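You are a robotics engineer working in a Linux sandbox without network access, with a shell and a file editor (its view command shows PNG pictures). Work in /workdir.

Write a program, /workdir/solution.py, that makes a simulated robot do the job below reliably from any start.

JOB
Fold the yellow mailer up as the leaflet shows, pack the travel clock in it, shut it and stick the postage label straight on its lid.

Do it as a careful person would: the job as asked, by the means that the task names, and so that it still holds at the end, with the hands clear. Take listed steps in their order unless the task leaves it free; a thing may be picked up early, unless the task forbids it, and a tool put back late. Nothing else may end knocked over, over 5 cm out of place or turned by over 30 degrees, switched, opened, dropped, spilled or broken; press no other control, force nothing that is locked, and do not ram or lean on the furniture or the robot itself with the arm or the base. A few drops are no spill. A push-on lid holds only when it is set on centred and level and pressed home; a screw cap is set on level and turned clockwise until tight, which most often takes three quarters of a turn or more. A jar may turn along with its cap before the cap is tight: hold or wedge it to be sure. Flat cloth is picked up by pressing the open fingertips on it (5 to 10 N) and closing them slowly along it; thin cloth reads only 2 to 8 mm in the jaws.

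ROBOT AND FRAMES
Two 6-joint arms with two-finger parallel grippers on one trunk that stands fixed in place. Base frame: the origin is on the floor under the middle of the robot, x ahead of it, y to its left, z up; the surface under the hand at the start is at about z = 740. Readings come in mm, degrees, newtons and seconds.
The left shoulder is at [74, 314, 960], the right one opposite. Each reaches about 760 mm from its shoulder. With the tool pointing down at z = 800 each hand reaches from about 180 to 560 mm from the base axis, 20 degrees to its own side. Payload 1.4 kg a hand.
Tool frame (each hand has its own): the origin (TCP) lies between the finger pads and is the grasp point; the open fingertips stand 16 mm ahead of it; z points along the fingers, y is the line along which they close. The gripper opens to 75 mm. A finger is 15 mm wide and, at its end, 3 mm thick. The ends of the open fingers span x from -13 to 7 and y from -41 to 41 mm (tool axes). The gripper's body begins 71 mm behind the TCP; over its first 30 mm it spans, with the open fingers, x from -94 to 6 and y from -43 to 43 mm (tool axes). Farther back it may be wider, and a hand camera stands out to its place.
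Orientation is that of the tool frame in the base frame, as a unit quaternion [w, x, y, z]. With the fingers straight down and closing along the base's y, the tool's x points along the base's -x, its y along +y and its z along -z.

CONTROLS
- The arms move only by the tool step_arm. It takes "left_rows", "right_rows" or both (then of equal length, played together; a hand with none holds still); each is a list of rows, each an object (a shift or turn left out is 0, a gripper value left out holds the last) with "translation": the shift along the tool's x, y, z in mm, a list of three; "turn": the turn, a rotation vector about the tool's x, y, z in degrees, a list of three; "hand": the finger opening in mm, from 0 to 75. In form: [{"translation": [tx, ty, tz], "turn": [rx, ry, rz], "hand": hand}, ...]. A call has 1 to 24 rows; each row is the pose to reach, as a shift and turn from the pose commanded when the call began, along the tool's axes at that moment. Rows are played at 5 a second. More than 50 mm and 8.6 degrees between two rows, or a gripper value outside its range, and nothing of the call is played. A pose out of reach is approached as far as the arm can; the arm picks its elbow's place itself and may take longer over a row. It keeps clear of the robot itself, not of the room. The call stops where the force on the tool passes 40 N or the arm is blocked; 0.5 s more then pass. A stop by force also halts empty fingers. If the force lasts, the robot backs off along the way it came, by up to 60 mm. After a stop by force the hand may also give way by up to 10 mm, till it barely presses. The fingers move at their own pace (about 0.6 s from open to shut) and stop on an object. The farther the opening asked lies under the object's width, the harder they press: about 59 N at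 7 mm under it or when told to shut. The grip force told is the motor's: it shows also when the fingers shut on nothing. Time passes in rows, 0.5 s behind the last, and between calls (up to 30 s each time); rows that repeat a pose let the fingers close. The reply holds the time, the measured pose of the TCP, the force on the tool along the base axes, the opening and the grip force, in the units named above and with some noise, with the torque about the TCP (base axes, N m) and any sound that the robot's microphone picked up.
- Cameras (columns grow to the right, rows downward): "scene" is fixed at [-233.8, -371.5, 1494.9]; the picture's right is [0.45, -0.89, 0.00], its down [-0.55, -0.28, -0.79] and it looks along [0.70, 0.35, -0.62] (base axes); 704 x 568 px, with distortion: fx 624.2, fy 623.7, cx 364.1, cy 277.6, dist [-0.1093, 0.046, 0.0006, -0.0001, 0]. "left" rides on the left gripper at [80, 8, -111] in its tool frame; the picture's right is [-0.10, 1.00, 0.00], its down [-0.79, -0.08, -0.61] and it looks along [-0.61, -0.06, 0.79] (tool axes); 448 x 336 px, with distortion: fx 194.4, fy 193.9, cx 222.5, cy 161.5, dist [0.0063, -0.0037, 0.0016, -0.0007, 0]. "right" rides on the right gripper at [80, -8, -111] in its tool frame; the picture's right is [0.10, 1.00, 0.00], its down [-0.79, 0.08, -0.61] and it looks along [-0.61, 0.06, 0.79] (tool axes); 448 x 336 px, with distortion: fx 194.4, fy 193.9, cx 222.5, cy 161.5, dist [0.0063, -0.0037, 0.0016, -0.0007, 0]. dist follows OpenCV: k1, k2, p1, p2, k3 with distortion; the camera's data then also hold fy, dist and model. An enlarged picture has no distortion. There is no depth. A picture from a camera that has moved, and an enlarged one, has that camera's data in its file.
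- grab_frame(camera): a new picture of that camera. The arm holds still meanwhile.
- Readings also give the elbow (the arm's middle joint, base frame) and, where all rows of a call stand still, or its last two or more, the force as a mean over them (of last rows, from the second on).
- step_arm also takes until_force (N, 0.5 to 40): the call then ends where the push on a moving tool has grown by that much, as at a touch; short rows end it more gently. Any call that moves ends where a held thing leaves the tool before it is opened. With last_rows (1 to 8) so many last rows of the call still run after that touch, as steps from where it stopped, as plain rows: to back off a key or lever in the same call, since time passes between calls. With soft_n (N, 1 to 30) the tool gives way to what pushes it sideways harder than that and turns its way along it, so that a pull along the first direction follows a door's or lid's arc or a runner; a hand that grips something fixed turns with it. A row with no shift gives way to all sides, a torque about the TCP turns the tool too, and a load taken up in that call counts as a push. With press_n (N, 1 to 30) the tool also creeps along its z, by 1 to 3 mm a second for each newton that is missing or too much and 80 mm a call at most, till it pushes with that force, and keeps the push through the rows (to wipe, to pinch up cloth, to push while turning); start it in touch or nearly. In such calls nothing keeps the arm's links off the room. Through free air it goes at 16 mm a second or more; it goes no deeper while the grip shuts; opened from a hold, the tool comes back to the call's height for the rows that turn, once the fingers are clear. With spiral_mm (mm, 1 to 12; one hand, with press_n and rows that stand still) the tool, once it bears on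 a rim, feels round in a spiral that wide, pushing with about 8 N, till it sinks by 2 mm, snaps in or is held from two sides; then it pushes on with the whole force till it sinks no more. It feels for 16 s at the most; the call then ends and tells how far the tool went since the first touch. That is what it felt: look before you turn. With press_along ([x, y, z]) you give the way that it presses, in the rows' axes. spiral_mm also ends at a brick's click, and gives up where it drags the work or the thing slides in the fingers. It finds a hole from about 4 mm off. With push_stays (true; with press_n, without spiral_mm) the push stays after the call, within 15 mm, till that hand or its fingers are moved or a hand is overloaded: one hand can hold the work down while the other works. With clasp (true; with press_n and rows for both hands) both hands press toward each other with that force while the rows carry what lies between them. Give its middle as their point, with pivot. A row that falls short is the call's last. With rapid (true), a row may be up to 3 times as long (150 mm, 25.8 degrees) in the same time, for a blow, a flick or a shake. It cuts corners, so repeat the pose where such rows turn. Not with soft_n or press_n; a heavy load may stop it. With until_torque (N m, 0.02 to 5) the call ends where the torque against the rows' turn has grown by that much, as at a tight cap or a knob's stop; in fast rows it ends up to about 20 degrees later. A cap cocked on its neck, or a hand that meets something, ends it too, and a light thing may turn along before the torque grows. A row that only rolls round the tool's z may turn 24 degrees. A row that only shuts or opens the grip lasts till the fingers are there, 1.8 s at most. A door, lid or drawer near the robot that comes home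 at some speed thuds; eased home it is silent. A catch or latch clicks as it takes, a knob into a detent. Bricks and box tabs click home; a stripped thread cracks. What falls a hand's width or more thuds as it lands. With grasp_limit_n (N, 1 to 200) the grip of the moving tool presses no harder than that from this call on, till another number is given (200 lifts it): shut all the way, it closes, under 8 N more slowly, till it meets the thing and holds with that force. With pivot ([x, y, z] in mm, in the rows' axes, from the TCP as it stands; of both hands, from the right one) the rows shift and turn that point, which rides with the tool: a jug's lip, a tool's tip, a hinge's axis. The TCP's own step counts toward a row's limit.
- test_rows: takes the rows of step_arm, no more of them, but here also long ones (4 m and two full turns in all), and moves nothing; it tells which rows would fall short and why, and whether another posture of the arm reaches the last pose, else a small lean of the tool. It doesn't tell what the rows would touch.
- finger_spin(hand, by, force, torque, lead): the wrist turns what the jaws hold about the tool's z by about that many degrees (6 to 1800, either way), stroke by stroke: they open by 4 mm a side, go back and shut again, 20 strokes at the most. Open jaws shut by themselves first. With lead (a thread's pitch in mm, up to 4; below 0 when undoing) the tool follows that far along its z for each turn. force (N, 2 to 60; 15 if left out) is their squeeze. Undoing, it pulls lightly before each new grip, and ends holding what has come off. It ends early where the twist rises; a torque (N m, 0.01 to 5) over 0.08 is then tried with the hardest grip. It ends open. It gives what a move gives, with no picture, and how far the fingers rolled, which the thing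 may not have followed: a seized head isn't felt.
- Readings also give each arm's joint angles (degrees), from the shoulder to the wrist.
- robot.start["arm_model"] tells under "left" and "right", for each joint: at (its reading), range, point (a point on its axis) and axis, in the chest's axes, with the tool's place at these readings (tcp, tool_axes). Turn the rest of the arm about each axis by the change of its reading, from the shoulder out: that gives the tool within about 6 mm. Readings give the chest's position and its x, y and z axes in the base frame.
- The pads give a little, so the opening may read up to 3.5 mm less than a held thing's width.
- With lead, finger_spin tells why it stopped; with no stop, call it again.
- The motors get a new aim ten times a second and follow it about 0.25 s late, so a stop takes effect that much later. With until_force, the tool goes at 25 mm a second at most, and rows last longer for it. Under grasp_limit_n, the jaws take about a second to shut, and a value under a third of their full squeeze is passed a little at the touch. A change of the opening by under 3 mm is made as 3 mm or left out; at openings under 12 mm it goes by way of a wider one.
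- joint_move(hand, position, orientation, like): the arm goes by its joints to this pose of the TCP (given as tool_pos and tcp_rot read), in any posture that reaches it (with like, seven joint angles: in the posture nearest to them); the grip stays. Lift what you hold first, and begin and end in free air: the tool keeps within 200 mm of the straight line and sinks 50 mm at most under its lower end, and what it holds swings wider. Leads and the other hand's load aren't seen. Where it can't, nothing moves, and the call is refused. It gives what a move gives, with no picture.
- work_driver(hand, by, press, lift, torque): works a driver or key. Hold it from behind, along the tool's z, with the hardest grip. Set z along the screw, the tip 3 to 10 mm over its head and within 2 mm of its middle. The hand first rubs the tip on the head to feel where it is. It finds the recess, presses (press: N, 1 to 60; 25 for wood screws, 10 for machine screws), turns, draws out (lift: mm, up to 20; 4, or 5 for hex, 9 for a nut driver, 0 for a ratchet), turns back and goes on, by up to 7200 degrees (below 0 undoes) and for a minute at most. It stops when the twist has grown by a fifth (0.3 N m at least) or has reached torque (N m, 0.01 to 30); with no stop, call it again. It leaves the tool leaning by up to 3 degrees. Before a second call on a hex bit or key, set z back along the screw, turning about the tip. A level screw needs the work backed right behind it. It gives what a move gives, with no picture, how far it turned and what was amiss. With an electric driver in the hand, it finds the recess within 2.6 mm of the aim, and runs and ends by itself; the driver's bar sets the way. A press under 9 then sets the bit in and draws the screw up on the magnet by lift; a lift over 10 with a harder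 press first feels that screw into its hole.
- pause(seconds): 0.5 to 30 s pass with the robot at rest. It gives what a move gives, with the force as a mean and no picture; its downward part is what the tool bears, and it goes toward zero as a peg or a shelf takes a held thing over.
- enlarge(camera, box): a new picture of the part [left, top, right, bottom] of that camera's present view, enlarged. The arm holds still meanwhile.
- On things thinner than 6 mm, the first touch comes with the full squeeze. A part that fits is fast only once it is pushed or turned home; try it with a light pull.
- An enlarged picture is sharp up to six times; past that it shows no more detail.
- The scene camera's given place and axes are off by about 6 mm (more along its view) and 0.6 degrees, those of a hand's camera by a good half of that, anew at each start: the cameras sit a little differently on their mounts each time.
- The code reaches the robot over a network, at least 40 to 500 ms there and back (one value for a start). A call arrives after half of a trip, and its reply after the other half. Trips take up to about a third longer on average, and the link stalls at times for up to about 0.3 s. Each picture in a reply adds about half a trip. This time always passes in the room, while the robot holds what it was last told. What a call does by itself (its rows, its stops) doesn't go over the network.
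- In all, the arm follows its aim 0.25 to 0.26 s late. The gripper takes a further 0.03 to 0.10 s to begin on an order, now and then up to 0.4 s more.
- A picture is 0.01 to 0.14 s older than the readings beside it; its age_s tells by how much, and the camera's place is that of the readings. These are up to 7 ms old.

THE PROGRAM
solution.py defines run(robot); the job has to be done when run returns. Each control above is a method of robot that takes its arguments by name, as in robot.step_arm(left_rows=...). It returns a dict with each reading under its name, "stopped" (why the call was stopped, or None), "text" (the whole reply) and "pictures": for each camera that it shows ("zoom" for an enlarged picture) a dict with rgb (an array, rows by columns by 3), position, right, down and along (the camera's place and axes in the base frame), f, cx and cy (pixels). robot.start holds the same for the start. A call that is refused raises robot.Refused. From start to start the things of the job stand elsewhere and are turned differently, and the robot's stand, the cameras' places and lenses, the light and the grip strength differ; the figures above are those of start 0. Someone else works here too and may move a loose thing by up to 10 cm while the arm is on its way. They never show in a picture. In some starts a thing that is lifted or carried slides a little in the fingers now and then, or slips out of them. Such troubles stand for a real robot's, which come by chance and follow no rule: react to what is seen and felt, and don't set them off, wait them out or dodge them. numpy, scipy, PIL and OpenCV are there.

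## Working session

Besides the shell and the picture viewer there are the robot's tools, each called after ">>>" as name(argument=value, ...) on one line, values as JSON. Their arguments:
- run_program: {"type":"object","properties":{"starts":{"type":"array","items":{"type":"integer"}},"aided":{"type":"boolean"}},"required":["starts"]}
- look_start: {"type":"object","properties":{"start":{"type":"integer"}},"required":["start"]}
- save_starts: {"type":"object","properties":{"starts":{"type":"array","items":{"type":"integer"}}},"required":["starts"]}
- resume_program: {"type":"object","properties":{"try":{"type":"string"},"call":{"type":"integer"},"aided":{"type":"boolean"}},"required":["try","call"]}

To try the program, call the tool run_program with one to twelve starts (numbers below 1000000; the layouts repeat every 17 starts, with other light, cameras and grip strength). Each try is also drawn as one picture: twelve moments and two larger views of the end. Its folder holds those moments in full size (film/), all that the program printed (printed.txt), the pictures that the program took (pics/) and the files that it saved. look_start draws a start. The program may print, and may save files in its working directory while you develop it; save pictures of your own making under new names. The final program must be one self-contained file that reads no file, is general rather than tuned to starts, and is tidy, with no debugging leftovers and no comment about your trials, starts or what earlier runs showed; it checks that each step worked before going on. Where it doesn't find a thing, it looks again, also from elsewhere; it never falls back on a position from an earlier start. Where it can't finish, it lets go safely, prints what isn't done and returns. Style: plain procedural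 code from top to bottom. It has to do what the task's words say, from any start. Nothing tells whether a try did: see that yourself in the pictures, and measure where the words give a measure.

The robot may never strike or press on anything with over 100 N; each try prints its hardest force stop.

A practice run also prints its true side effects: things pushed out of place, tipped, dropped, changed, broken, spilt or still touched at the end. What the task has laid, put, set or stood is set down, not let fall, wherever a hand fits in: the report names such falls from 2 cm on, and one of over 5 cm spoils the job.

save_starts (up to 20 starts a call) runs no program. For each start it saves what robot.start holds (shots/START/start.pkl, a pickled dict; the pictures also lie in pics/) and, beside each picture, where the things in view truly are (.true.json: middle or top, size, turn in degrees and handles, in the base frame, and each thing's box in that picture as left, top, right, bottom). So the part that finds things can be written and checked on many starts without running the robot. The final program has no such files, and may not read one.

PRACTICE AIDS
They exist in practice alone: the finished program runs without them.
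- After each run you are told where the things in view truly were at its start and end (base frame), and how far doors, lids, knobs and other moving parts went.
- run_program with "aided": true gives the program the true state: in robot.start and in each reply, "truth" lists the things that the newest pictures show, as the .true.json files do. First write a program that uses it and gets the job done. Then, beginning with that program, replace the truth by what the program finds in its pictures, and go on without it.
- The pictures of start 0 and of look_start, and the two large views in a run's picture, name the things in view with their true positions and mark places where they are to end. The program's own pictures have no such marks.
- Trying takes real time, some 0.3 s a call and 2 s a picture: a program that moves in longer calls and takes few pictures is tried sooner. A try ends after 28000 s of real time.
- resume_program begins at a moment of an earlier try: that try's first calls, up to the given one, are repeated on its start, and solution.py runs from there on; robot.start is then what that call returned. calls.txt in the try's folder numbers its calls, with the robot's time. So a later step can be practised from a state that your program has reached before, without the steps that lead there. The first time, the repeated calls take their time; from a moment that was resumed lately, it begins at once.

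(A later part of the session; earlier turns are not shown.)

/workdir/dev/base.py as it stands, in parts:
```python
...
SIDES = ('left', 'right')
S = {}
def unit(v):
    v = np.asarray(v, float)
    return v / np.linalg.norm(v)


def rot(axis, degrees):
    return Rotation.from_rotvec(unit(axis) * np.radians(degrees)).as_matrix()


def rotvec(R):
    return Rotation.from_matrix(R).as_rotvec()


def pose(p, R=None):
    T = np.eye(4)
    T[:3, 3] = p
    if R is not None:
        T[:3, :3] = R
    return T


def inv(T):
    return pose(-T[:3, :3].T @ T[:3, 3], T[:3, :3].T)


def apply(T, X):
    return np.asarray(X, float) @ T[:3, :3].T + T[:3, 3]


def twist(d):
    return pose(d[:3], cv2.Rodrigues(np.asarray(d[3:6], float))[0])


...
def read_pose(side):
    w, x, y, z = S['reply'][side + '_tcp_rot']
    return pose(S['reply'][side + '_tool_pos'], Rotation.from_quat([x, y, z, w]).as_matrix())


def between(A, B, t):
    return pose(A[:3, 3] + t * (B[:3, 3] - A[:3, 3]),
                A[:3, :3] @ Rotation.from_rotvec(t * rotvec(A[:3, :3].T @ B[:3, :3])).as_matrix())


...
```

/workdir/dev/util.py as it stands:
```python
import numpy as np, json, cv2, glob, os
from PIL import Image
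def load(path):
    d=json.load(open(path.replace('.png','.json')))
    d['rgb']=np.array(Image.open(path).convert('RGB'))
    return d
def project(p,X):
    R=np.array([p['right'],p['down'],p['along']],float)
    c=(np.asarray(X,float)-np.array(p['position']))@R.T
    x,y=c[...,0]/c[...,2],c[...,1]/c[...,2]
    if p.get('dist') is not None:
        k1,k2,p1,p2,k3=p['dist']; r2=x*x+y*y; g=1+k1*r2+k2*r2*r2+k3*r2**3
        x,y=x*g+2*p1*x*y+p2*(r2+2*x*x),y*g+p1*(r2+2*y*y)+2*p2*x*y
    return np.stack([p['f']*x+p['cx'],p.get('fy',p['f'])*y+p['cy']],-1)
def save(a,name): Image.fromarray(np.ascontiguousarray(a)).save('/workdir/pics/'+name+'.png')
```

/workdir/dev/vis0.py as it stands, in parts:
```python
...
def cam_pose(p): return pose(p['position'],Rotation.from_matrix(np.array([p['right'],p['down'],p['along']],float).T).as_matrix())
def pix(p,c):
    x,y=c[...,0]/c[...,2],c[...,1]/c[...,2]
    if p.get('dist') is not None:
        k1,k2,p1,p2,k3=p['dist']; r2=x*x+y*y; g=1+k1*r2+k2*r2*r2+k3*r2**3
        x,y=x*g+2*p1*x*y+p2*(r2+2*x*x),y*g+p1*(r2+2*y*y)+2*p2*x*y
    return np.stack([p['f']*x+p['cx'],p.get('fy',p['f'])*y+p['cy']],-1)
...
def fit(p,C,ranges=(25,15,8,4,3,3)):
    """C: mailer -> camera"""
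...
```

View /workdir/pics/m.png

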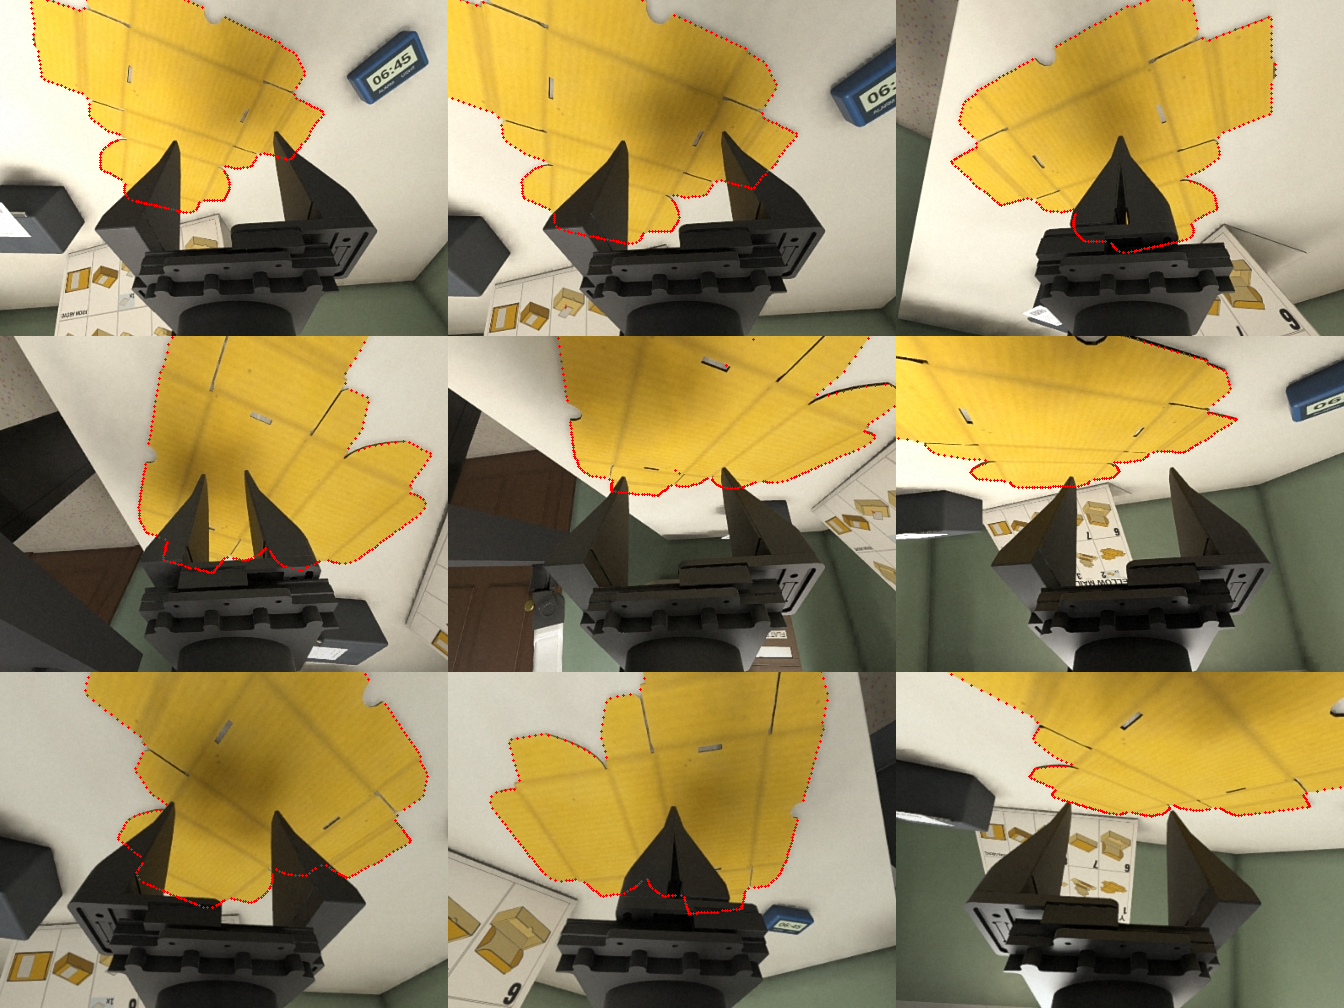

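```bash
cd /workdir/dev; cat > kin.py <<'EOF'
from base import *
J=[0,1,3,4,5,6]
def fk(m,q,chest=(0,0,960),frames=False):
    T=pose(chest); F=[]
    for j,a in zip(J,q):
        R=rot(m['axis'][j],a-m['at'][j]); p=np.array(m['point'][j])
        F.append((apply(T,p),T[:3,:3]@unit(m['axis'][j])))
        T=T@pose(p-R@p,R)
    T=T@pose(m['tcp'],Rotation.from_matrix(np.array(m['tool_axes']).T).as_matrix())
    return (T,F) if frames else T
def grav(m,q):
    T,F=fk(m,q,frames=True)
    ms=[(1,1.47,(F[1][0]+F[2][0])/2),(2,.98,(F[2][0]+F[3][0])/2),(3,.47,F[4][0]),(4,.4,F[5][0]),(5,.7,apply(T,[-44,0,-85]))]
    return np.array([sum(np.dot(np.cross(c-F[i][0],[0,0,-9.81e-3*w]),F[i][1]) for k,w,c in ms if k>=i) for i in range(6)])
EOF
cat > m.py <<'EOF'
from vis0 import *
from kin import *
import pickle
np.set_printoptions(suppress=True,precision=2,linewidth=200)
L=pickle.load(open('../runs/004_start4/log.pkl','rb'))[1:]
st=pickle.load(open('../shots/4/start.pkl','rb'))
M=pose([437,10,740],rot([0,0,1],-120))
for d in L:
    p=d['hand']; C,n,e=fit(p,inv(cam_pose(p))@M)
    X=inv(d['read'])@cam_pose(p); d['true']=M@inv(C)@inv(X); d['q']=np.array(d['reply'][d['side']+'_joint angles'])[J]
    m=st['arm_model'][d['side']]; d['g']=grav(m,d['q']); d['fk']=fk(m,d['q'])
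    D=inv(d['fk'])@d['read']; print(D[:3,3],np.degrees(rotvec(D[:3,:3])),X[:3,3],d['g'])
for side in SIDES:
  m=st['arm_model'][side]
  for name,pr in [('off+mount+M',[3]*6+[3]*3+[.5]*3+[1,1,.01,.01,.01,.5]+[1e-3]*6+[1e-3]*6),('+base',[3]*6+[3]*3+[.5]*3+[10,10,10,2,2,2]+[1e-3]*6+[1e-3]*6),('+grav',[3]*6+[3]*3+[.5]*3+[1,1,.01,.01,.01,.5]+[1]*6+[1e-3]*6),('+gain',[3]*6+[3]*3+[.5]*3+[1,1,.01,.01,.01,.5]+[1]*6+[2]*6),('all',[3]*6+[3]*3+[.5]*3+[10,10,10,2,2,2]+[1]*6+[2]*6)]:
    pr=np.array(pr)
    def res(x):
        x=x*pr; o=[]
        for d in L:
            if d['side']!=side: continue
            T=M@twist(np.r_[x[12:15],np.radians(x[15:18])])@inv(M)@fk(m,d['q']+x[:6]+x[18:24]*d['g']+x[24:30]*(d['q']-[30,40,80,50,80,0])/57)@inv(d['fk'])@d['read']@twist(np.r_[x[6:9],np.radians(x[9:12])])
            D=inv(T)@d['true']; o.append(np.r_[D[:3,3],np.degrees(rotvec(D[:3,:3]))])
        return np.array(o)
    r=least_squares(lambda x:np.r_[(res(x)/[.3,.3,.3,.1,.1,.1]).ravel(),x],np.zeros(30))
    print(side,name,res(r.x).std(0)); print('   ',r.x*pr)
EOF
python3 m.py
```

```text
[-0.16  0.31  0.14] [-0.04  0.01 -0.06] [  80.23    7.54 -112.87] [ 0.   12.36  5.23  0.18  0.01 -0.  ]
[-0.    0.05  0.05] [-0.04  0.01  0.14] [  80.53    7.74 -112.67] [ 0.   12.41  5.24  0.18  0.01 -0.  ]
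[-0.38 -0.53  0.19] [-0.   -0.   -0.04] [  80.38    8.35 -112.83] [ 0.   12.55  5.24  0.17  0.   -0.  ]
[0.2  0.04 0.21] [0.07 0.04 0.03] [  80.62    7.33 -112.97] [ 0.   12.04  5.18  0.18  0.   -0.  ]
[-0.05  0.06  0.11] [-0.02  0.05  0.01] [  80.67    7.5  -112.72] [ 0.   11.13  5.04  0.17  0.    0.  ]
[-0.33 -0.21 -0.01] [ 0.02 -0.05  0.03] [  80.48    7.83 -112.64] [ 0.   10.33  5.26  0.68  0.34  0.  ]
[ 0.07 -0.06 -0.27] [ 0.04 -0.02 -0.03] [  81.14    7.13 -112.68] [0.   9.66 4.76 0.94 0.51 0.  ]
[-0.33 -0.07 -0.45] [ 0.05 -0.14  0.08] [  80.33    7.74 -112.74] [ 0.   10.75  4.9   0.79  0.55 -0.  ]
[-0.51 -0.01 -0.24] [ 0.02 -0.08 -0.12] [  80.51    7.92 -112.96] [ 0.   10.76  4.05  1.24  0.3  -0.  ]
[0.31 0.68 0.12] [-0.12  0.02  0.02] [  80.47    7.6  -112.8 ] [ 0.    8.24  5.04  1.18 -0.27  0.  ]
[0.24 0.12 0.21] [-0.14  0.12  0.  ] [  80.71    7.84 -112.58] [0.   8.48 4.66 0.21 0.   0.  ]
[-0.4  -0.44  0.1 ] [ 0.02 -0.01 -0.04] [  80.63    8.04 -112.59] [ 0.   10.63  4.99  0.2   0.   -0.  ]
[ 0.24 -0.09 -0.13] [-0.11  0.03  0.08] [  80.21    7.56 -112.75] [ 0.   12.39  5.24  0.2   0.    0.  ]
[ 0.21  0.43 -0.01] [ 0.06 -0.01  0.01] [  80.77   -7.9  -109.93] [ 0.   12.39  5.24  0.18 -0.   -0.  ]
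[0.27 0.16 0.02] [0.01 0.02 0.01] [  80.58   -7.8  -109.87] [ 0.   12.42  5.23  0.18 -0.   -0.  ]
[ 0.19  0.54 -0.31] [-0.08  0.08 -0.01] [  80.62   -7.95 -109.8 ] [ 0.   12.62  5.24  0.17 -0.01 -0.  ]
[-0.3   0.06 -0.22] [ 0.03 -0.01 -0.05] [  80.87   -7.82 -110.16] [ 0.   12.1   5.13  0.15 -0.01  0.  ]
[0.19 0.28 0.42] [-0.   -0.01  0.03] [  80.16   -7.71 -109.58] [ 0.   11.16  4.99  0.16 -0.01  0.  ]
[ 0.23 -0.3  -0.15] [ 0.02  0.02 -0.03] [  80.82   -7.59 -110.32] [ 0.   10.41  5.2   0.67  0.33 -0.  ]
[0.42 0.38 0.26] [-0.06 -0.03  0.12] [  80.58   -8.09 -110.36] [ 0.    9.7   4.71  0.93  0.5  -0.  ]
[ 0.11 -0.37 -0.18] [ 0.06 -0.04  0.14] [  80.53   -8.   -110.09] [ 0.   10.78  4.87  0.79  0.54  0.  ]
[0.08 0.12 0.29] [-0.04  0.02 -0.  ] [  80.78   -7.76 -110.21] [ 0.   10.79  4.08  1.21  0.35  0.  ]
[0.11 0.3  0.14] [-0.05  0.06 -0.01] [  80.97   -7.84 -110.22] [ 0.    8.33  4.93  1.16 -0.29 -0.  ]
[-0.15 -0.18 -0.19] [ 0.03 -0.06  0.04] [  80.7    -7.98 -110.16] [ 0.    8.55  4.57  0.18 -0.01 -0.  ]
[-0.01  0.08  0.08] [-0.1  -0.02  0.04] [  80.69   -7.6  -110.17] [ 0.   10.66  4.95  0.19 -0.01 -0.  ]
[-0.05 -0.12  0.09] [-0.03 -0.02  0.07] [  80.83   -7.63 -110.34] [ 0.   12.44  5.24  0.19 -0.01 -0.  ]
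left off+mount+M [0.58 0.79 0.95 0.18 0.21 0.17]
    [-0.71 -0.25  0.73  1.94 -0.09 -3.3   1.75 -1.92 -2.36  0.22 -0.04  0.1   0.79  8.48  0.   -0.01  0.02 -0.98  0.    0.    0.    0.   -0.   -0.   -0.    0.   -0.   -0.    0.   -0.  ]
left +base [0.51 0.83 0.69 0.13 0.18 0.1 ]
    [-0.59 -0.02  0.75  1.73 -0.44 -3.33  1.88 -1.6  -1.85  0.3  -0.16  0.1  -1.92  8.42  1.64 -0.14  0.5  -0.78  0.    0.    0.    0.   -0.   -0.   -0.    0.    0.   -0.    0.   -0.  ]
left +grav [0.52 0.66 0.82 0.18 0.18 0.15]
    [-0.73 -0.91  0.32  1.89 -0.07 -3.43  1.97 -1.98 -2.15  0.25 -0.02  0.16  0.84  8.5   0.   -0.01  0.02 -0.83  0.    0.06  0.05  0.48 -0.23 -0.01 -0.   -0.    0.   -0.    0.   -0.  ]
left +gain [0.55 0.67 0.6  0.2  0.18 0.15]
    [-0.72 -3.81 -0.14  2.41 -0.14 -3.53  1.68 -2.14 -2.44  0.22 -0.05  0.16  0.58  6.45  0.   -0.01  0.02 -0.73  0.    0.4  -0.05  0.33  0.33 -0.02 -0.56 -1.88  0.39 -0.    0.23  0.02]
left all [0.51 0.7  0.49 0.1  0.11 0.07]
    [-0.67 -5.4   0.97  2.55 -0.52 -3.58  1.76 -1.91 -2.1   0.3  -0.11  0.13 -1.77  6.82 -7.49 -0.61  0.52 -0.59 -0.    0.42 -0.14  0.34  0.2  -0.01 -0.35 -1.87  0.2  -0.14  0.22 -0.01]
right off+mount+M [0.49 0.66 0.56 0.11 0.16 0.18]
    [-0.73 -0.18  0.25  0.82 -0.77 -2.1  -2.4  -1.2  -0.89 -0.17 -0.09  0.01 -2.11  0.93  0.    0.01 -0.    0.27  0.    0.    0.    0.   -0.    0.   -0.    0.    0.   -0.    0.   -0.  ]
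right +base [0.4  0.65 0.48 0.11 0.14 0.11]
    [-0.74  0.75  0.18  0.94 -1.01 -2.09 -2.62 -1.36 -1.41 -0.18 -0.13 -0.   -4.84  3.54  6.27  0.77  0.66  0.25 -0.    0.    0.    0.    0.   -0.   -0.    0.    0.   -0.   -0.   -0.  ]
right +grav [0.39 0.52 0.49 0.12 0.13 0.15]
    [-0.73 -0.1  -0.64  0.81 -0.71 -2.25 -2.27 -1.1  -0.82 -0.2  -0.05 -0.02 -1.63  0.67 -0.    0.01 -0.    0.1  -0.    0.01  0.11  0.44 -0.45 -0.01 -0.    0.    0.   -0.    0.   -0.  ]
right +gain [0.34 0.45 0.42 0.12 0.12 0.13]
    [-0.72  0.36 -2.19  1.16 -0.79 -2.28 -2.43 -1.01 -1.17 -0.17 -0.07 -0.02 -0.52  0.23 -0.    0.01 -0.    0.05 -0.   -0.01  0.32  0.04 -0.    0.   -0.47  0.25  0.25 -0.22  0.16 -0.06]
right all [0.31 0.5  0.28 0.1  0.06 0.07]
    [-0.81 -0.79 -1.    1.45 -1.13 -2.23 -2.84 -1.19 -1.71 -0.16 -0.12 -0.02 -3.78  2.98  4.36  0.83  0.64  0.16 -0.    0.16  0.11  0.04  0.13 -0.   -0.6  -0.64  0.18 -0.25 -0.05 -0.05]
```

```bash
cd /workdir/dev; cat > m.py <<'EOF'
from vis0 import *
from util import save
import pickle
np.set_printoptions(suppress=True,precision=2,linewidth=200)
rows=[]
for s in [0,1,2,3,4,5,6,9]:
    st=pickle.load(open('../shots/%d/start.pkl'%s,'rb')); S['reply']=st; row=[]
    for side in SIDES:
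        p=st['pictures'][side]; X=inv(read_pose(side))@cam_pose(p)
        print(s,side,X[:3,3],X[:3,2],p['f'],p['cx'],p['cy'],p['rgb'].shape,p['dist'],p.get('model'))
        for y in (-38.5,38.5):
            q=pix(p,apply(inv(X),[[x,y,16] for x in (-4,0,4)])); c=np.round(q[1]).astype(int)
            im=cv2.resize(p['rgb'][c[1]-20:c[1]+30,c[0]-25:c[0]+25],None,fx=4,fy=4,interpolation=cv2.INTER_CUBIC)
            for a in q: cv2.circle(im,tuple(int(v) for v in (a-c+[25.5,20.5])*4),2,(255,0,0),-1)
            row.append(im)
    rows.append(np.vstack(row))
save(np.hstack(rows),'m')
for s in range(17):
    p=pickle.load(open('../shots/%d/start.pkl'%s,'rb'))['pictures']
    print(s,p['scene']['f'],p['scene']['rgb'].shape,p['scene'].get('model'),p['left']['f'],p['left'].get('model'),p['left']['rgb'].shape)
EOF
python3 m.py
```

```text
0 left [  80.42    7.6  -112.54] [-0.61 -0.06  0.79] 194.4 222.5 161.5 (336, 448, 3) [ 0.01 -0.    0.   -0.    0.  ] radial
0 right [  80.53   -7.96 -110.22] [-0.61  0.06  0.79] 194.4 222.5 161.5 (336, 448, 3) [ 0.01 -0.    0.   -0.    0.  ] radial
1 left [  80.38    8.03 -112.89] [-0.61 -0.06  0.79] 194.4 222.5 161.5 (336, 448, 3) [ 0.01 -0.    0.   -0.    0.  ] radial
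1 right [  80.49   -7.92 -110.36] [-0.61  0.06  0.79] 194.4 222.5 161.5 (336, 448, 3) [ 0.01 -0.    0.   -0.    0.  ] radial
2 left [  80.49    7.64 -112.81] [-0.61 -0.06  0.79] 194.4 222.5 161.5 (336, 448, 3) [ 0.01 -0.    0.   -0.    0.  ] radial
2 right [  80.46   -7.92 -110.2 ] [-0.61  0.06  0.79] 194.4 222.5 161.5 (336, 448, 3) [ 0.01 -0.    0.   -0.    0.  ] radial
3 left [  80.56    8.01 -112.53] [-0.61 -0.06  0.79] 194.4 222.5 161.5 (336, 448, 3) [ 0.01 -0.    0.   -0.    0.  ] radial
3 right [  80.89   -7.71 -110.28] [-0.61  0.06  0.79] 194.4 222.5 161.5 (336, 448, 3) [ 0.01 -0.    0.   -0.    0.  ] radial
4 left [  80.43    7.3  -112.75] [-0.61 -0.06  0.79] 194.4 222.5 161.5 (336, 448, 3) [ 0.01 -0.    0.   -0.    0.  ] radial
4 right [  80.59   -7.84 -110.08] [-0.61  0.06  0.79] 194.4 222.5 161.5 (336, 448, 3) [ 0.01 -0.    0.   -0.    0.  ] radial
5 left [  80.42    7.44 -112.61] [-0.61 -0.06  0.79] 194.4 222.5 161.5 (336, 448, 3) [ 0.01 -0.    0.   -0.    0.  ] radial
5 right [  80.69   -7.55 -110.33] [-0.61  0.06  0.79] 194.4 222.5 161.5 (336, 448, 3) [ 0.01 -0.    0.   -0.    0.  ] radial
6 left [  80.59    7.96 -112.7 ] [-0.61 -0.06  0.79] 194.4 222.5 161.5 (336, 448, 3) [ 0.01 -0.    0.   -0.    0.  ] radial
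6 right [  80.57   -7.82 -110.03] [-0.61  0.06  0.79] 194.4 222.5 161.5 (336, 448, 3) [ 0.01 -0.    0.   -0.    0.  ] radial
9 left [  80.41    7.51 -112.63] [-0.61 -0.06  0.79] 194.4 222.5 161.5 (336, 448, 3) [ 0.01 -0.    0.   -0.    0.  ] radial
9 right [  80.75   -7.63 -110.29] [-0.61  0.06  0.79] 194.4 222.5 161.5 (336, 448, 3) [ 0.01 -0.    0.   -0.    0.  ] radial
0 624.2 (568, 704, 3) radial 194.4 radial (336, 448, 3)
1 701.3 (568, 704, 3) radial 194.4 radial (336, 448, 3)
2 519.8 (568, 704, 3) radial 194.4 radial (336, 448, 3)
3 517.1 (568, 704, 3) radial 194.4 radial (336, 448, 3)
4 544.4 (568, 704, 3) radial 194.4 radial (336, 448, 3)
5 600.9 (568, 704, 3) radial 194.4 radial (336, 448, 3)
6 554.2 (568, 704, 3) radial 194.4 radial (336, 448, 3)
7 671.8 (568, 704, 3) radial 194.4 radial (336, 448, 3)
8 542.2 (568, 704, 3) radial 194.4 radial (336, 448, 3)
9 701.3 (568, 704, 3) radial 194.4 radial (336, 448, 3)
10 701.3 (568, 704, 3) radial 194.4 radial (336, 448, 3)
11 613.9 (568, 704, 3) radial 194.4 radial (336, 448, 3)
12 469.3 (568, 704, 3) radial 194.4 radial (336, 448, 3)
13 352.3 (568, 704, 3) radial 194.4 radial (336, 448, 3)
14 701.3 (568, 704, 3) radial 194.4 radial (336, 448, 3)
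15 701.3 (568, 704, 3) radial 194.4 radial (336, 448, 3)
16 701.3 (568, 704, 3) radial 194.4 radial (336, 448, 3)
```

View /workdir/pics/m.png

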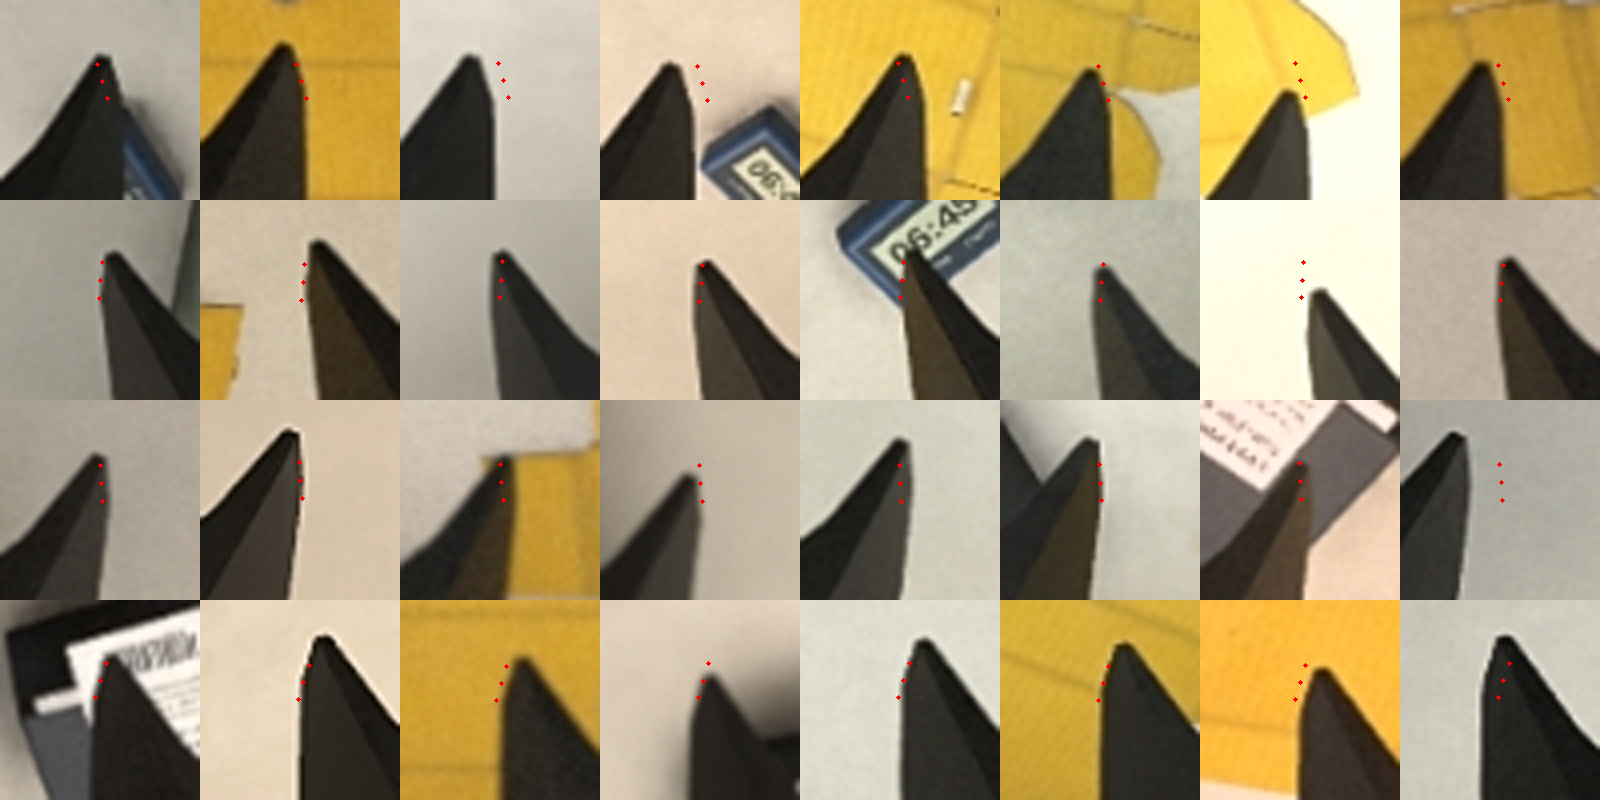

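```bash
cd /workdir/dev; cat >> kin.py <<'EOF'
def ik(m,T,q):
    q=np.array(q,float)
    for _ in range(30):
        A,F=fk(m,q,frames=True); e=np.r_[T[:3,3]-A[:3,3],200*rotvec(T[:3,:3]@A[:3,:3].T)]
        if np.linalg.norm(e)<.01: break
        Jm=np.array([np.r_[np.cross(a,A[:3,3]-p),200*a] for p,a in F]).T
        q+=np.clip(np.degrees(np.linalg.solve(Jm.T@Jm+10*np.eye(6),Jm.T@e)),-15,15)
    return q
EOF
cat > m.py <<'EOF'
from vis0 import *
from kin import *
import pickle
np.set_printoptions(suppress=True,precision=2,linewidth=200)
L=pickle.load(open('../runs/004_start4/log.pkl','rb'))[1:]
st=pickle.load(open('../shots/4/start.pkl','rb'))
prev=None
for d in L:
    q=np.array(d['reply'][d['side']+'_joint angles'])[J]; m=st['arm_model'][d['side']]
    qc=ik(m,d['cmd'],q)
    if prev is not None and prev['side']==d['side']:
        qp=ik(m,between(prev['cmd'],d['cmd'],.8),q)
        print(d['side'],qc-q,'  ',np.round(qc-qp,1))
    prev=d
EOF
python3 m.py
```

```text
left [-0.08 -0.22  0.26 -0.13  0.5   0.13]    [-0.   0.5  2.2 -2.8 -0.   0. ]
left [ 0.17  0.09 -0.56  0.18  0.3  -0.13]    [ 0.8 -0.3  0.6 -0.3 -0.  -8.2]
left [ 0.03 -0.11 -0.23  0.15  0.3  -0.16]    [ 0.5 -1.5  2.9 -1.3  0.  -8.5]
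left [ 0.06 -0.5   0.52 -0.31  0.3  -0.24]    [-0.  -1.6  2.9 -1.3  0.  -9. ]
left [-0.26 -0.3   0.09 -0.21 -0.34  0.39]    [-2.3 -2.3  5.8 -8.5 -5.3  9.2]
left [-0.25  0.22  0.24 -0.27 -0.27  0.12]    [-1.6  0.7  3.  -7.4 -5.5  2.2]
left [-0.28  0.16  0.15 -0.4   0.04  0.58]    [-0.8  1.1 -0.5  0.8 -0.4 16.5]
left [-0.34  0.27  0.07  0.59 -0.19 -0.66]    [ -0.2   3.4   2.3 -19.8  -2.5  13.7]
left [ 0.2   0.61 -0.65  0.8   0.87  0.4 ]    [ 9.5  3.2 -3.6  5.7 23.2  2.3]
left [-0.2   0.8  -0.64  0.64  0.1  -0.29]    [-2.4  3.5 -4.4  9.5 -2.9 -7.9]
left [-0.27  0.41 -0.29  0.28  0.2   0.53]    [-0.3  2.  -3.4  1.4  0.  17.7]
left [ 0.12  0.46 -0.52  0.67  0.3  -0.07]    [  1.9   5.  -12.6   7.5  -0.  -10.1]
right [ 0.04 -0.45  0.03  0.32 -0.2  -0.07]    [ 0.   0.5  2.2 -2.7  0.  -0. ]
right [ 0.17 -0.93 -0.01  0.64 -0.8  -0.43]    [ 0.8 -0.3  0.5 -0.3 -0.  -8.2]
right [ 0.23 -1.4  -0.03  0.34 -0.7  -0.47]    [ 0.5 -1.5  2.9 -1.3 -0.  -8.5]
right [ 0.16 -1.26  0.18  0.29 -0.7  -0.24]    [-0.  -1.6  2.9 -1.3 -0.  -9. ]
right [-0.05 -1.38  0.28  0.07 -0.94  0.79]    [-2.3 -2.3  5.8 -8.5 -5.3  9.2]
right [-0.03 -0.56  0.43 -0.51 -1.26  1.15]    [-1.6  0.7  3.  -7.4 -5.5  2.2]
right [-0.05 -0.46 -0.    0.33 -1.05  0.63]    [-0.8  1.1 -0.5  0.8 -0.4 16.5]
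right [ 0.09  0.17  1.03 -5.03 -0.97  4.19]    [ -0.2   3.4   2.3 -19.8  -2.5  13.6]
right [ 0.21 -0.85 -0.64  1.34 -0.33  0.49]    [ 9.5  3.2 -3.6  5.7 23.2  2.2]
right [-0.09 -0.4  -0.6   0.81 -1.   -0.39]    [-2.4  3.5 -4.4  9.5 -2.9 -7.9]
right [-0.15 -0.29 -0.55  0.95 -1.    0.15]    [-0.3  2.  -3.4  1.4  0.  17.7]
right [-0.06 -0.2  -0.89  1.19 -0.9  -0.57]    [  1.9   5.  -12.5   7.5  -0.  -10.1]
```

```bash
mkdir -p /workdir/src; cd /workdir/src; cat > a_geom.py <<'EOF'
import cv2
import numpy as np
from scipy.ndimage import map_coordinates
from scipy.optimize import least_squares
from scipy.spatial.transform import Rotation

SIDES = ('left', 'right')
SIGN = {'left': -1, 'right': 1}
OTHER = {'left': 'right', 'right': 'left'}
X, Y, Z = np.eye(3)
TABLE = 740.0
TIP = np.array([0.0, 0.0, 16.0])
S = {}


class Failed(Exception):
    """A step of the job could not be done."""


# ---------------------------------------------------------------- geometry

def unit(v):
    v = np.asarray(v, float)
    return v / np.linalg.norm(v)


def cosd(a):
    return np.cos(np.radians(a))


def sind(a):
    return np.sin(np.radians(a))


def rot(axis, degrees):
    return cv2.Rodrigues(unit(axis) * np.radians(degrees))[0]


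def rotvec(R):
    """Rotation vector in degrees."""
    return np.degrees(Rotation.from_matrix(R).as_rotvec())


def pose(p=(0, 0, 0), R=None):
    T = np.eye(4)
    T[:3, 3] = p
    if R is not None:
        T[:3, :3] = R
    return T


def inv(T):
    return pose(-T[:3, :3].T @ T[:3, 3], T[:3, :3].T)


def apply(T, points):
    return np.asarray(points, float) @ T[:3, :3].T + T[:3, 3]


def twist(d):
    """Pose from a shift (mm) and a rotation vector (degrees)."""
    return pose(d[:3], cv2.Rodrigues(np.radians(np.asarray(d[3:6], float)))[0])


def untwist(T):
    return np.r_[T[:3, 3], rotvec(T[:3, :3])]


def about(point, axis, degrees):
    R = rot(axis, degrees)
    return pose(np.asarray(point, float) - R @ np.asarray(point, float), R)


def flat(x, y, yaw, z=TABLE):
    return pose([x, y, z], rot(Z, yaw))


def yaw_of(T):
    return np.degrees(np.arctan2(T[1, 0], T[0, 0]))


def wrap(angle, period=360):
    return (angle + period / 2) % period - period / 2


def axes(z, x=None, y=None):
    """Tool orientation from its z axis and the rough direction of its x or y axis."""
    z = unit(z)
    x = np.cross(y, z) if x is None else np.asarray(x, float)
    x = unit(x - z * np.dot(x, z))
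    return np.stack([x, np.cross(z, x), z], 1)


def tip_at(p, R, point=TIP):
    """Tool pose that puts a point of the tool at p."""
    return pose(np.asarray(p, float) - R @ np.asarray(point, float), R)


def between(A, B, t):
    R = A[:3, :3] @ cv2.Rodrigues(np.radians(t * rotvec(A[:3, :3].T @ B[:3, :3])))[0]
    return tip_at((1 - t) * apply(A, TIP) + t * apply(B, TIP), R)


EOF
cat > b_arm.py <<'EOF'
# ---------------------------------------------------------------- arms

JOINTS = [0, 1, 3, 4, 5, 6]
# An arm's calibration: joint offsets, base pose, camera mount, sag per N m, link stretch.
CAL_SPREAD = np.r_[1, 1, 1, 2, 2, 3, 4, 4, 2, .3, .3, .4, 3, 3, 3, .3, .3, .3, .05, .08, .4, .4, .7, .7]


def chain(side, q, stretch=(0, 0)):
    """Tool pose, joint points and joint axes of the nominal arm."""
    m = S['model'][side]
    T, points, directions = pose(S['chest']), [], []
    for k in range(6):
        if k in (2, 3):
            T = T @ pose(stretch[k - 2] * unit(m['point'][k] - m['point'][k - 1]))
        points.append(apply(T, m['point'][k]))
        directions.append(T[:3, :3] @ m['axis'][k])
        T = T @ about(m['point'][k], m['axis'][k], q[k] - m['at'][k])
    return T @ m['tool'], np.array(points), np.array(directions)


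def weight_torque(side, q):
    """Rough torque of the arm's own weight on each joint."""
    T, p, a = chain(side, q)
    centres = np.array([p[0], (p[1] + p[2]) / 2, (p[2] + p[3]) / 2, p[4], p[5], apply(T, [-44, 0, -85])])
    weights = np.array([0, 1.47, .98, .47, .4, .7]) * 9.81e-3
    levers = [weights[k:] @ (centres[k:] - p[k]) for k in range(6)]
    return np.array([r[0] * a[k, 1] - r[1] * a[k, 0] for k, r in enumerate(levers)])


def true_chain(side, q, cal, torque):
    T, p, a = chain(side, q + cal[:6] + np.r_[0, cal[18:22], 0] * torque, cal[22:24])
    shoulder = pose(p[0])
    B = shoulder @ twist(cal[6:12]) @ inv(shoulder)
    return B @ T, apply(B, p), a @ B[:3, :3].T


def solve(side, goal, q):
    """Joint readings at which the tool truly stands at the goal, and how far it falls short."""
    m = S['model'][side]
    q = np.array(q, float)
    for _ in range(25):
        T, p, a = true_chain(side, q, S['cal'][side], weight_torque(side, q))
        tip = apply(T, TIP)
        miss = np.r_[apply(goal, TIP) - tip, rotvec(goal[:3, :3] @ T[:3, :3].T)]
        jac = np.c_[np.radians(np.cross(a, tip - p)), a].T
        for _ in range(2):
            step = np.linalg.solve(jac.T @ jac + 1e-3 * np.eye(6), jac.T @ miss)
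            jac = jac * ~(((q <= m['low']) & (step < 0)) | ((q >= m['high']) & (step > 0)))
        step *= min(1, 15 / max(np.abs(step).max(), 1e-9))
        q, before = np.clip(q + step, m['low'], m['high']), q
        if np.abs(q - before).max() < .05:
            break
    return q, np.linalg.norm(miss)


def joints(side):
    return np.array(S['reply'][side + '_joint angles'], float)[JOINTS]


def read_pose(side):
    w, x, y, z = S['reply'][side + '_tcp_rot']
    return pose(S['reply'][side + '_tool_pos'], Rotation.from_quat([x, y, z, w]).as_matrix())


def tool(side):
    """Where the tool truly is, by the readings and the calibration."""
    q = joints(side)
    return true_chain(side, q, S['cal'][side], weight_torque(side, q))[0] @ inv(chain(side, q)[0]) @ read_pose(side)


def opening(side):
    return S['reply'][side + '_opening']


def resync(side):
    S['cmd'][side] = read_pose(side)
    S['q'][side] = joints(side)
    S['aim'][side] = tool(side)


def begin(robot):
    start = robot.start
    S.update(robot=robot, reply=start, chest=np.round(start['chest position']), sounds='')
    for key in ('model', 'cal', 'mount', 'cmd', 'q', 'aim', 'hand', 'way', 'lag', 'lags'):
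        S[key] = {}
    for side in SIDES:
        m = start['arm_model'][side]
        limits = np.array(m['range'], float)[JOINTS]
        S['model'][side] = {
            'at': np.array(m['at'], float)[JOINTS], 'point': np.array(m['point'], float)[JOINTS],
            'axis': np.array([unit(m['axis'][j]) for j in JOINTS]), 'low': limits[:, 0] + 3, 'high': limits[:, 1] - 3,
            'tool': pose(m['tcp'], Rotation.from_matrix(np.array(m['tool_axes']).T).as_matrix())}
        S['cal'][side] = np.zeros(len(CAL_SPREAD))
        S['mount'][side] = inv(read_pose(side)) @ camera_pose(start['pictures'][side])
        S['hand'][side] = opening(side)
        S['way'][side] = np.zeros(6)
        S['lag'][side] = np.zeros((3, 6))
        S['lags'][side] = []
        resync(side)


def command(side, goal):
    """The pose to command so that the soft arm comes to rest at the goal."""
    q, short = solve(side, goal, S['q'][side])
    if short > 3:
        note('short', side, round(short), np.round(q))
    S['way'][side] = np.clip(S['way'][side] + (q - S['q'][side]) / .15, -1, 1)
    S['q'][side] = q
    friction, sag, bias = S['lag'][side]
    return chain(side, q + friction * S['way'][side] + sag * weight_torque(side, q) + bias)[0]


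def learn_lag(side):
    """With the arm at rest in free air, update its joints' friction and sag."""
    q = joints(side)
    T, p, a = chain(side, q)
    now, cmd = read_pose(side), S['cmd'][side]
    jac = np.c_[np.radians(np.cross(a, now[:3, 3] - p)), a].T
    behind = np.linalg.solve(jac, np.r_[cmd[:3, 3] - now[:3, 3], rotvec(cmd[:3, :3] @ now[:3, :3].T)])
    S['lags'][side].append((behind, S['way'][side].copy(), weight_torque(side, q)))
    behind, way, torque = map(np.array, zip(*S['lags'][side]))
    for k in range(6):
        A = np.r_[np.c_[way[:, k], torque[:, k], np.ones(len(way))], np.diag([.7, .5, 1.])]
        S['lag'][side][:, k] = np.linalg.lstsq(A, np.r_[np.clip(behind[:, k], -2.5, 2.5), .15, 0, 0], rcond=None)[0]


def play(paths, **options):
    """Play paths (side: list of (true pose, opening)) together. False if the robot stopped early."""
    count = max(map(len, paths.values()))
    steps, last = [], dict(S['cmd'])
    for i in range(count):
        goals = {side: path[min(i, len(path) - 1)] for side, path in paths.items()}
        cmds = {side: command(side, goals[side][0]) for side in paths}
        moves = [untwist(inv(last[side]) @ cmds[side]) for side in paths]
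        parts = 1 + int(max(max(np.linalg.norm(d[:3]) / 47, np.linalg.norm(d[3:]) / 8.3) for d in moves))
        for k in range(1, parts + 1):
            steps.append({side: (between(last[side], cmds[side], k / parts), goals[side][1]) for side in paths})
        last.update(cmds)
    for side in paths:
        S['aim'][side] = paths[side][-1][0]
    size = 24 if len(steps) <= 24 else 20
    for i in range(0, len(steps), size):
        rows = {side + '_rows': [] for side in paths}
        for side in paths:
            for step in steps[i:i + size]:
                d, hand = untwist(inv(S['cmd'][side]) @ step[side][0]), step[side][1]
                row = {'translation': d[:3].tolist(), 'turn': d[3:].tolist()}
                if hand is not None:
                    row['hand'] = S['hand'][side] = float(np.clip(hand, 0, 75))
                rows[side + '_rows'].append(row)
        S['reply'] = S['robot'].step_arm(**rows, **options)
        for side in paths:
            S['cmd'][side] = steps[i:i + size][-1][side][0]
        heard()
        if S['reply']['stopped']:
            note('STOPPED', S['reply']['stopped'])
            for side in paths:
                resync(side)
            return False
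    return True


def move(left=None, right=None, hands=(None, None), mm=35, hold=0, **options):
    """Move either or both tools through a pose or a list of poses, at most mm a row."""
    ways = {side: [S['aim'][side]] + (way if isinstance(way, list) else [way])
            for side, way in zip(SIDES, (left, right)) if way is not None}
    paths = {side: [] for side in ways}
    for i in range(1, max(map(len, ways.values()))):
        legs = {side: (way[min(i - 1, len(way) - 1)], way[min(i, len(way) - 1)]) for side, way in ways.items()}
        count = 1 + int(max(max(np.linalg.norm(apply(B, TIP) - apply(A, TIP)) / (mm + .01),
                                np.linalg.norm(untwist(inv(A) @ B)[3:]) / 7.6) for A, B in legs.values()))
        for side, (A, B) in legs.items():
            paths[side] += [(between(A, B, k / count), hands[SIDES.index(side)]) for k in range(1, count + 1)]
    return play({side: path + path[-1:] * hold for side, path in paths.items()}, **options)


def go(side, way, hand=None, **options):
    return move(**{side: way}, hands=(hand, hand), **options)


def grip(side, hand, rows=2, **options):
    return play({side: [(S['aim'][side], hand)] * rows}, **options)


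def settle(side, goal, tolerance=.7, tries=3):
    """Correct the tool in free air until the readings put it at the goal."""
    for _ in range(tries):
        miss = apply(goal, TIP) - apply(tool(side), TIP)
        if np.linalg.norm(miss) < tolerance:
            return
        way = S['way'][side].copy()
        go(side, pose(.7 * miss) @ S['aim'][side])


EOF
cat > c_vis.py <<'EOF'
# ---------------------------------------------------------------- cameras

def camera_pose(picture):
    R = np.array([picture['right'], picture['down'], picture['along']], float).T
    return pose(picture['position'], Rotation.from_matrix(R).as_matrix())


def pixels(view, c):
    """Pixels of points given in the camera's frame."""
    depth = np.maximum(c[..., 2], 1)
    x, y = np.clip(c[..., 0] / depth, -1.7, 1.7), np.clip(c[..., 1] / depth, -1.7, 1.7)
    if view.get('dist') is not None:
        k1, k2, p1, p2, k3 = view['dist']
        r2 = np.minimum(x * x + y * y, 2.5)
        g = 1 + k1 * r2 + k2 * r2 ** 2 + k3 * r2 ** 3
        x, y = x * g + 2 * p1 * x * y + p2 * (r2 + 2 * x * x), y * g + p1 * (r2 + 2 * y * y) + 2 * p2 * x * y
    return np.stack([view['f'] * x + view['cx'], view.get('fy', view['f']) * y + view['cy']], -1)


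def project(view, points):
    return pixels(view, apply(inv(view['pose']), points))


def rays(view, points):
    """Directions through pixels, in the camera's frame."""
    K = np.array([[view['f'], 0, view['cx']], [0, view.get('fy', view['f']), view['cy']], [0, 0, 1.]])
    dist = np.array(view['dist'], float) if view.get('dist') is not None else None
    q = cv2.undistortPoints(np.asarray(points, float).reshape(-1, 1, 2), K, dist)[:, 0]
    return np.c_[q, np.ones(len(q))]


def on_level(view, points, z):
    """Where the rays through pixels meet the level z."""
    d = rays(view, points) @ view['pose'][:3, :3].T
    return view['pose'][:3, 3] + d * ((z - view['pose'][2, 3]) / d[:, 2])[:, None]


def look(camera, box=None):
    """A new picture, with the calibrated pose of its camera."""
    if box is None:
        view = dict(S['robot'].grab_frame(camera=camera)['pictures'][camera])
    else:
        view = dict(S['robot'].enlarge(camera=camera, box=[int(v) for v in box])['pictures']['zoom'])
    view['name'] = camera
    if camera == 'scene':
        view['pose'] = S.get('scene fix', np.eye(4)) @ camera_pose(view)
    else:
        view['pose'] = tool(camera) @ twist(S['cal'][camera][12:18]) @ S['mount'][camera]
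    view['tools'] = {side: (tool(side), opening(side), joints(side)) for side in SIDES}
    keep(view)
    return view


def sample(image, q):
    return map_coordinates(image, [q[..., 1], q[..., 0]], order=1, mode='nearest')


EOF
cd ../dev; cat > m.py <<'EOF'
exec(open('../src/a_geom.py').read()+open('../src/b_arm.py').read()+open('../src/c_vis.py').read())
import pickle,types
np.set_printoptions(suppress=True,precision=2,linewidth=200)
out={s:[] for s in SIDES}; MT={s:[] for s in SIDES}
for s in range(17):
    st=pickle.load(open('../shots/%d/start.pkl'%s,'rb')); begin(types.SimpleNamespace(start=st))
    for side in SIDES:
        p=st['pictures'][side]; Xm=S['mount'][side]; r=[]; MT[side].append(untwist(Xm))
        for y in (-39,39):
            c=np.round(pixels(p,apply(inv(Xm),[6,y,16]))).astype(int)
            im=cv2.resize(p['rgb'][c[1]-16:c[1]+24,c[0]-20:c[0]+20].max(2),None,fx=8,fy=8,interpolation=cv2.INTER_CUBIC)
            m=(im<(np.percentile(im,5)+np.percentile(im,70))/2).astype(np.uint8)
            n,lab=cv2.connectedComponents(m); k=np.bincount(lab[-1][lab[-1]>0]).argmax(); yy,xx=np.nonzero(lab==k)
            top=yy<yy.min()+8
            q=np.array([xx[top].mean()+.5,yy.min()])/8-.5+c-[20,16]
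            r.append(rays(p,q)[0]@Xm[:3,:3].T)
        P=np.array([Xm[:3,3]+d*(16-Xm[2,3])/d[2] for d in r])
        out[side].append(np.r_[P.mean(0)[:2],(P[1]-P[0])[:2]])
for s in SIDES:
    o=np.array(out[s]); print(o.T); ok=(abs(o[:,2])<1.5)&(abs(o[:,3]-78)<6); print(ok.sum(),o[ok].mean(0),o[ok].std(0)); print(np.mean(MT[s],0),np.std(MT[s],0))
EOF
python3 m.py
```

```text
[[  6.24   8.92   6.45   5.24  12.56   3.6   -2.09   5.7    2.69   5.35  11.81   1.07   3.92  -0.52   4.18   5.29  12.25]
 [  8.01   0.54  -2.46  -2.11   0.78  -0.71   0.23   1.5    2.02  -0.97   1.47  -0.97   2.11   0.3   -2.56   1.2    2.78]
 [  0.46   0.01   0.04  -0.5   12.94  -0.04  -0.43   0.08  -0.     0.34  14.93   0.18   0.12   0.3    0.5    0.04 -14.8 ]
 [ 90.21  80.66  81.81  82.88  75.57  78.93  83.66  76.35  81.74  81.15  76.28  77.09  81.    77.09  82.78  78.62  80.52]]
13 [ 3.83 -0.14  0.05 80.29] [2.85 1.56 0.26 2.33]
[  80.45    7.69 -112.66  -28.44  -31.34   91.77] [0.15 0.21 0.16 0.06 0.08 0.08]
[[ 13.15  10.77   6.2    1.85   9.67   9.24  10.5   14.2    8.34   9.96   8.68  10.09   7.88   7.45   9.22  12.24   7.2 ]
 [ -1.06  -0.26   1.83  -0.59   0.9   -5.83   5.91  -6.84   1.36  -5.09  -6.77  -2.05   0.3    0.03   1.49  -5.25   1.51]
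 [ 13.67   0.12   0.    -0.11   0.08   0.28 -13.58  -7.14  -0.05   0.13  -3.08   0.47  -0.74  -0.17  -0.79 -11.99  -0.31]
 [ 76.08  79.62  78.82  80.46  78.03  92.04  72.02  85.99  80.68  82.6   90.16  75.7   77.4   78.44  78.73  91.77  78.68]]
11 [ 8.06 -0.05 -0.13 79.01] [2.38 1.93 0.36 1.74]
[  80.64   -7.82 -110.17  -30.54  -27.72   81.11] [0.15 0.15 0.14 0.06 0.06 0.09]
```

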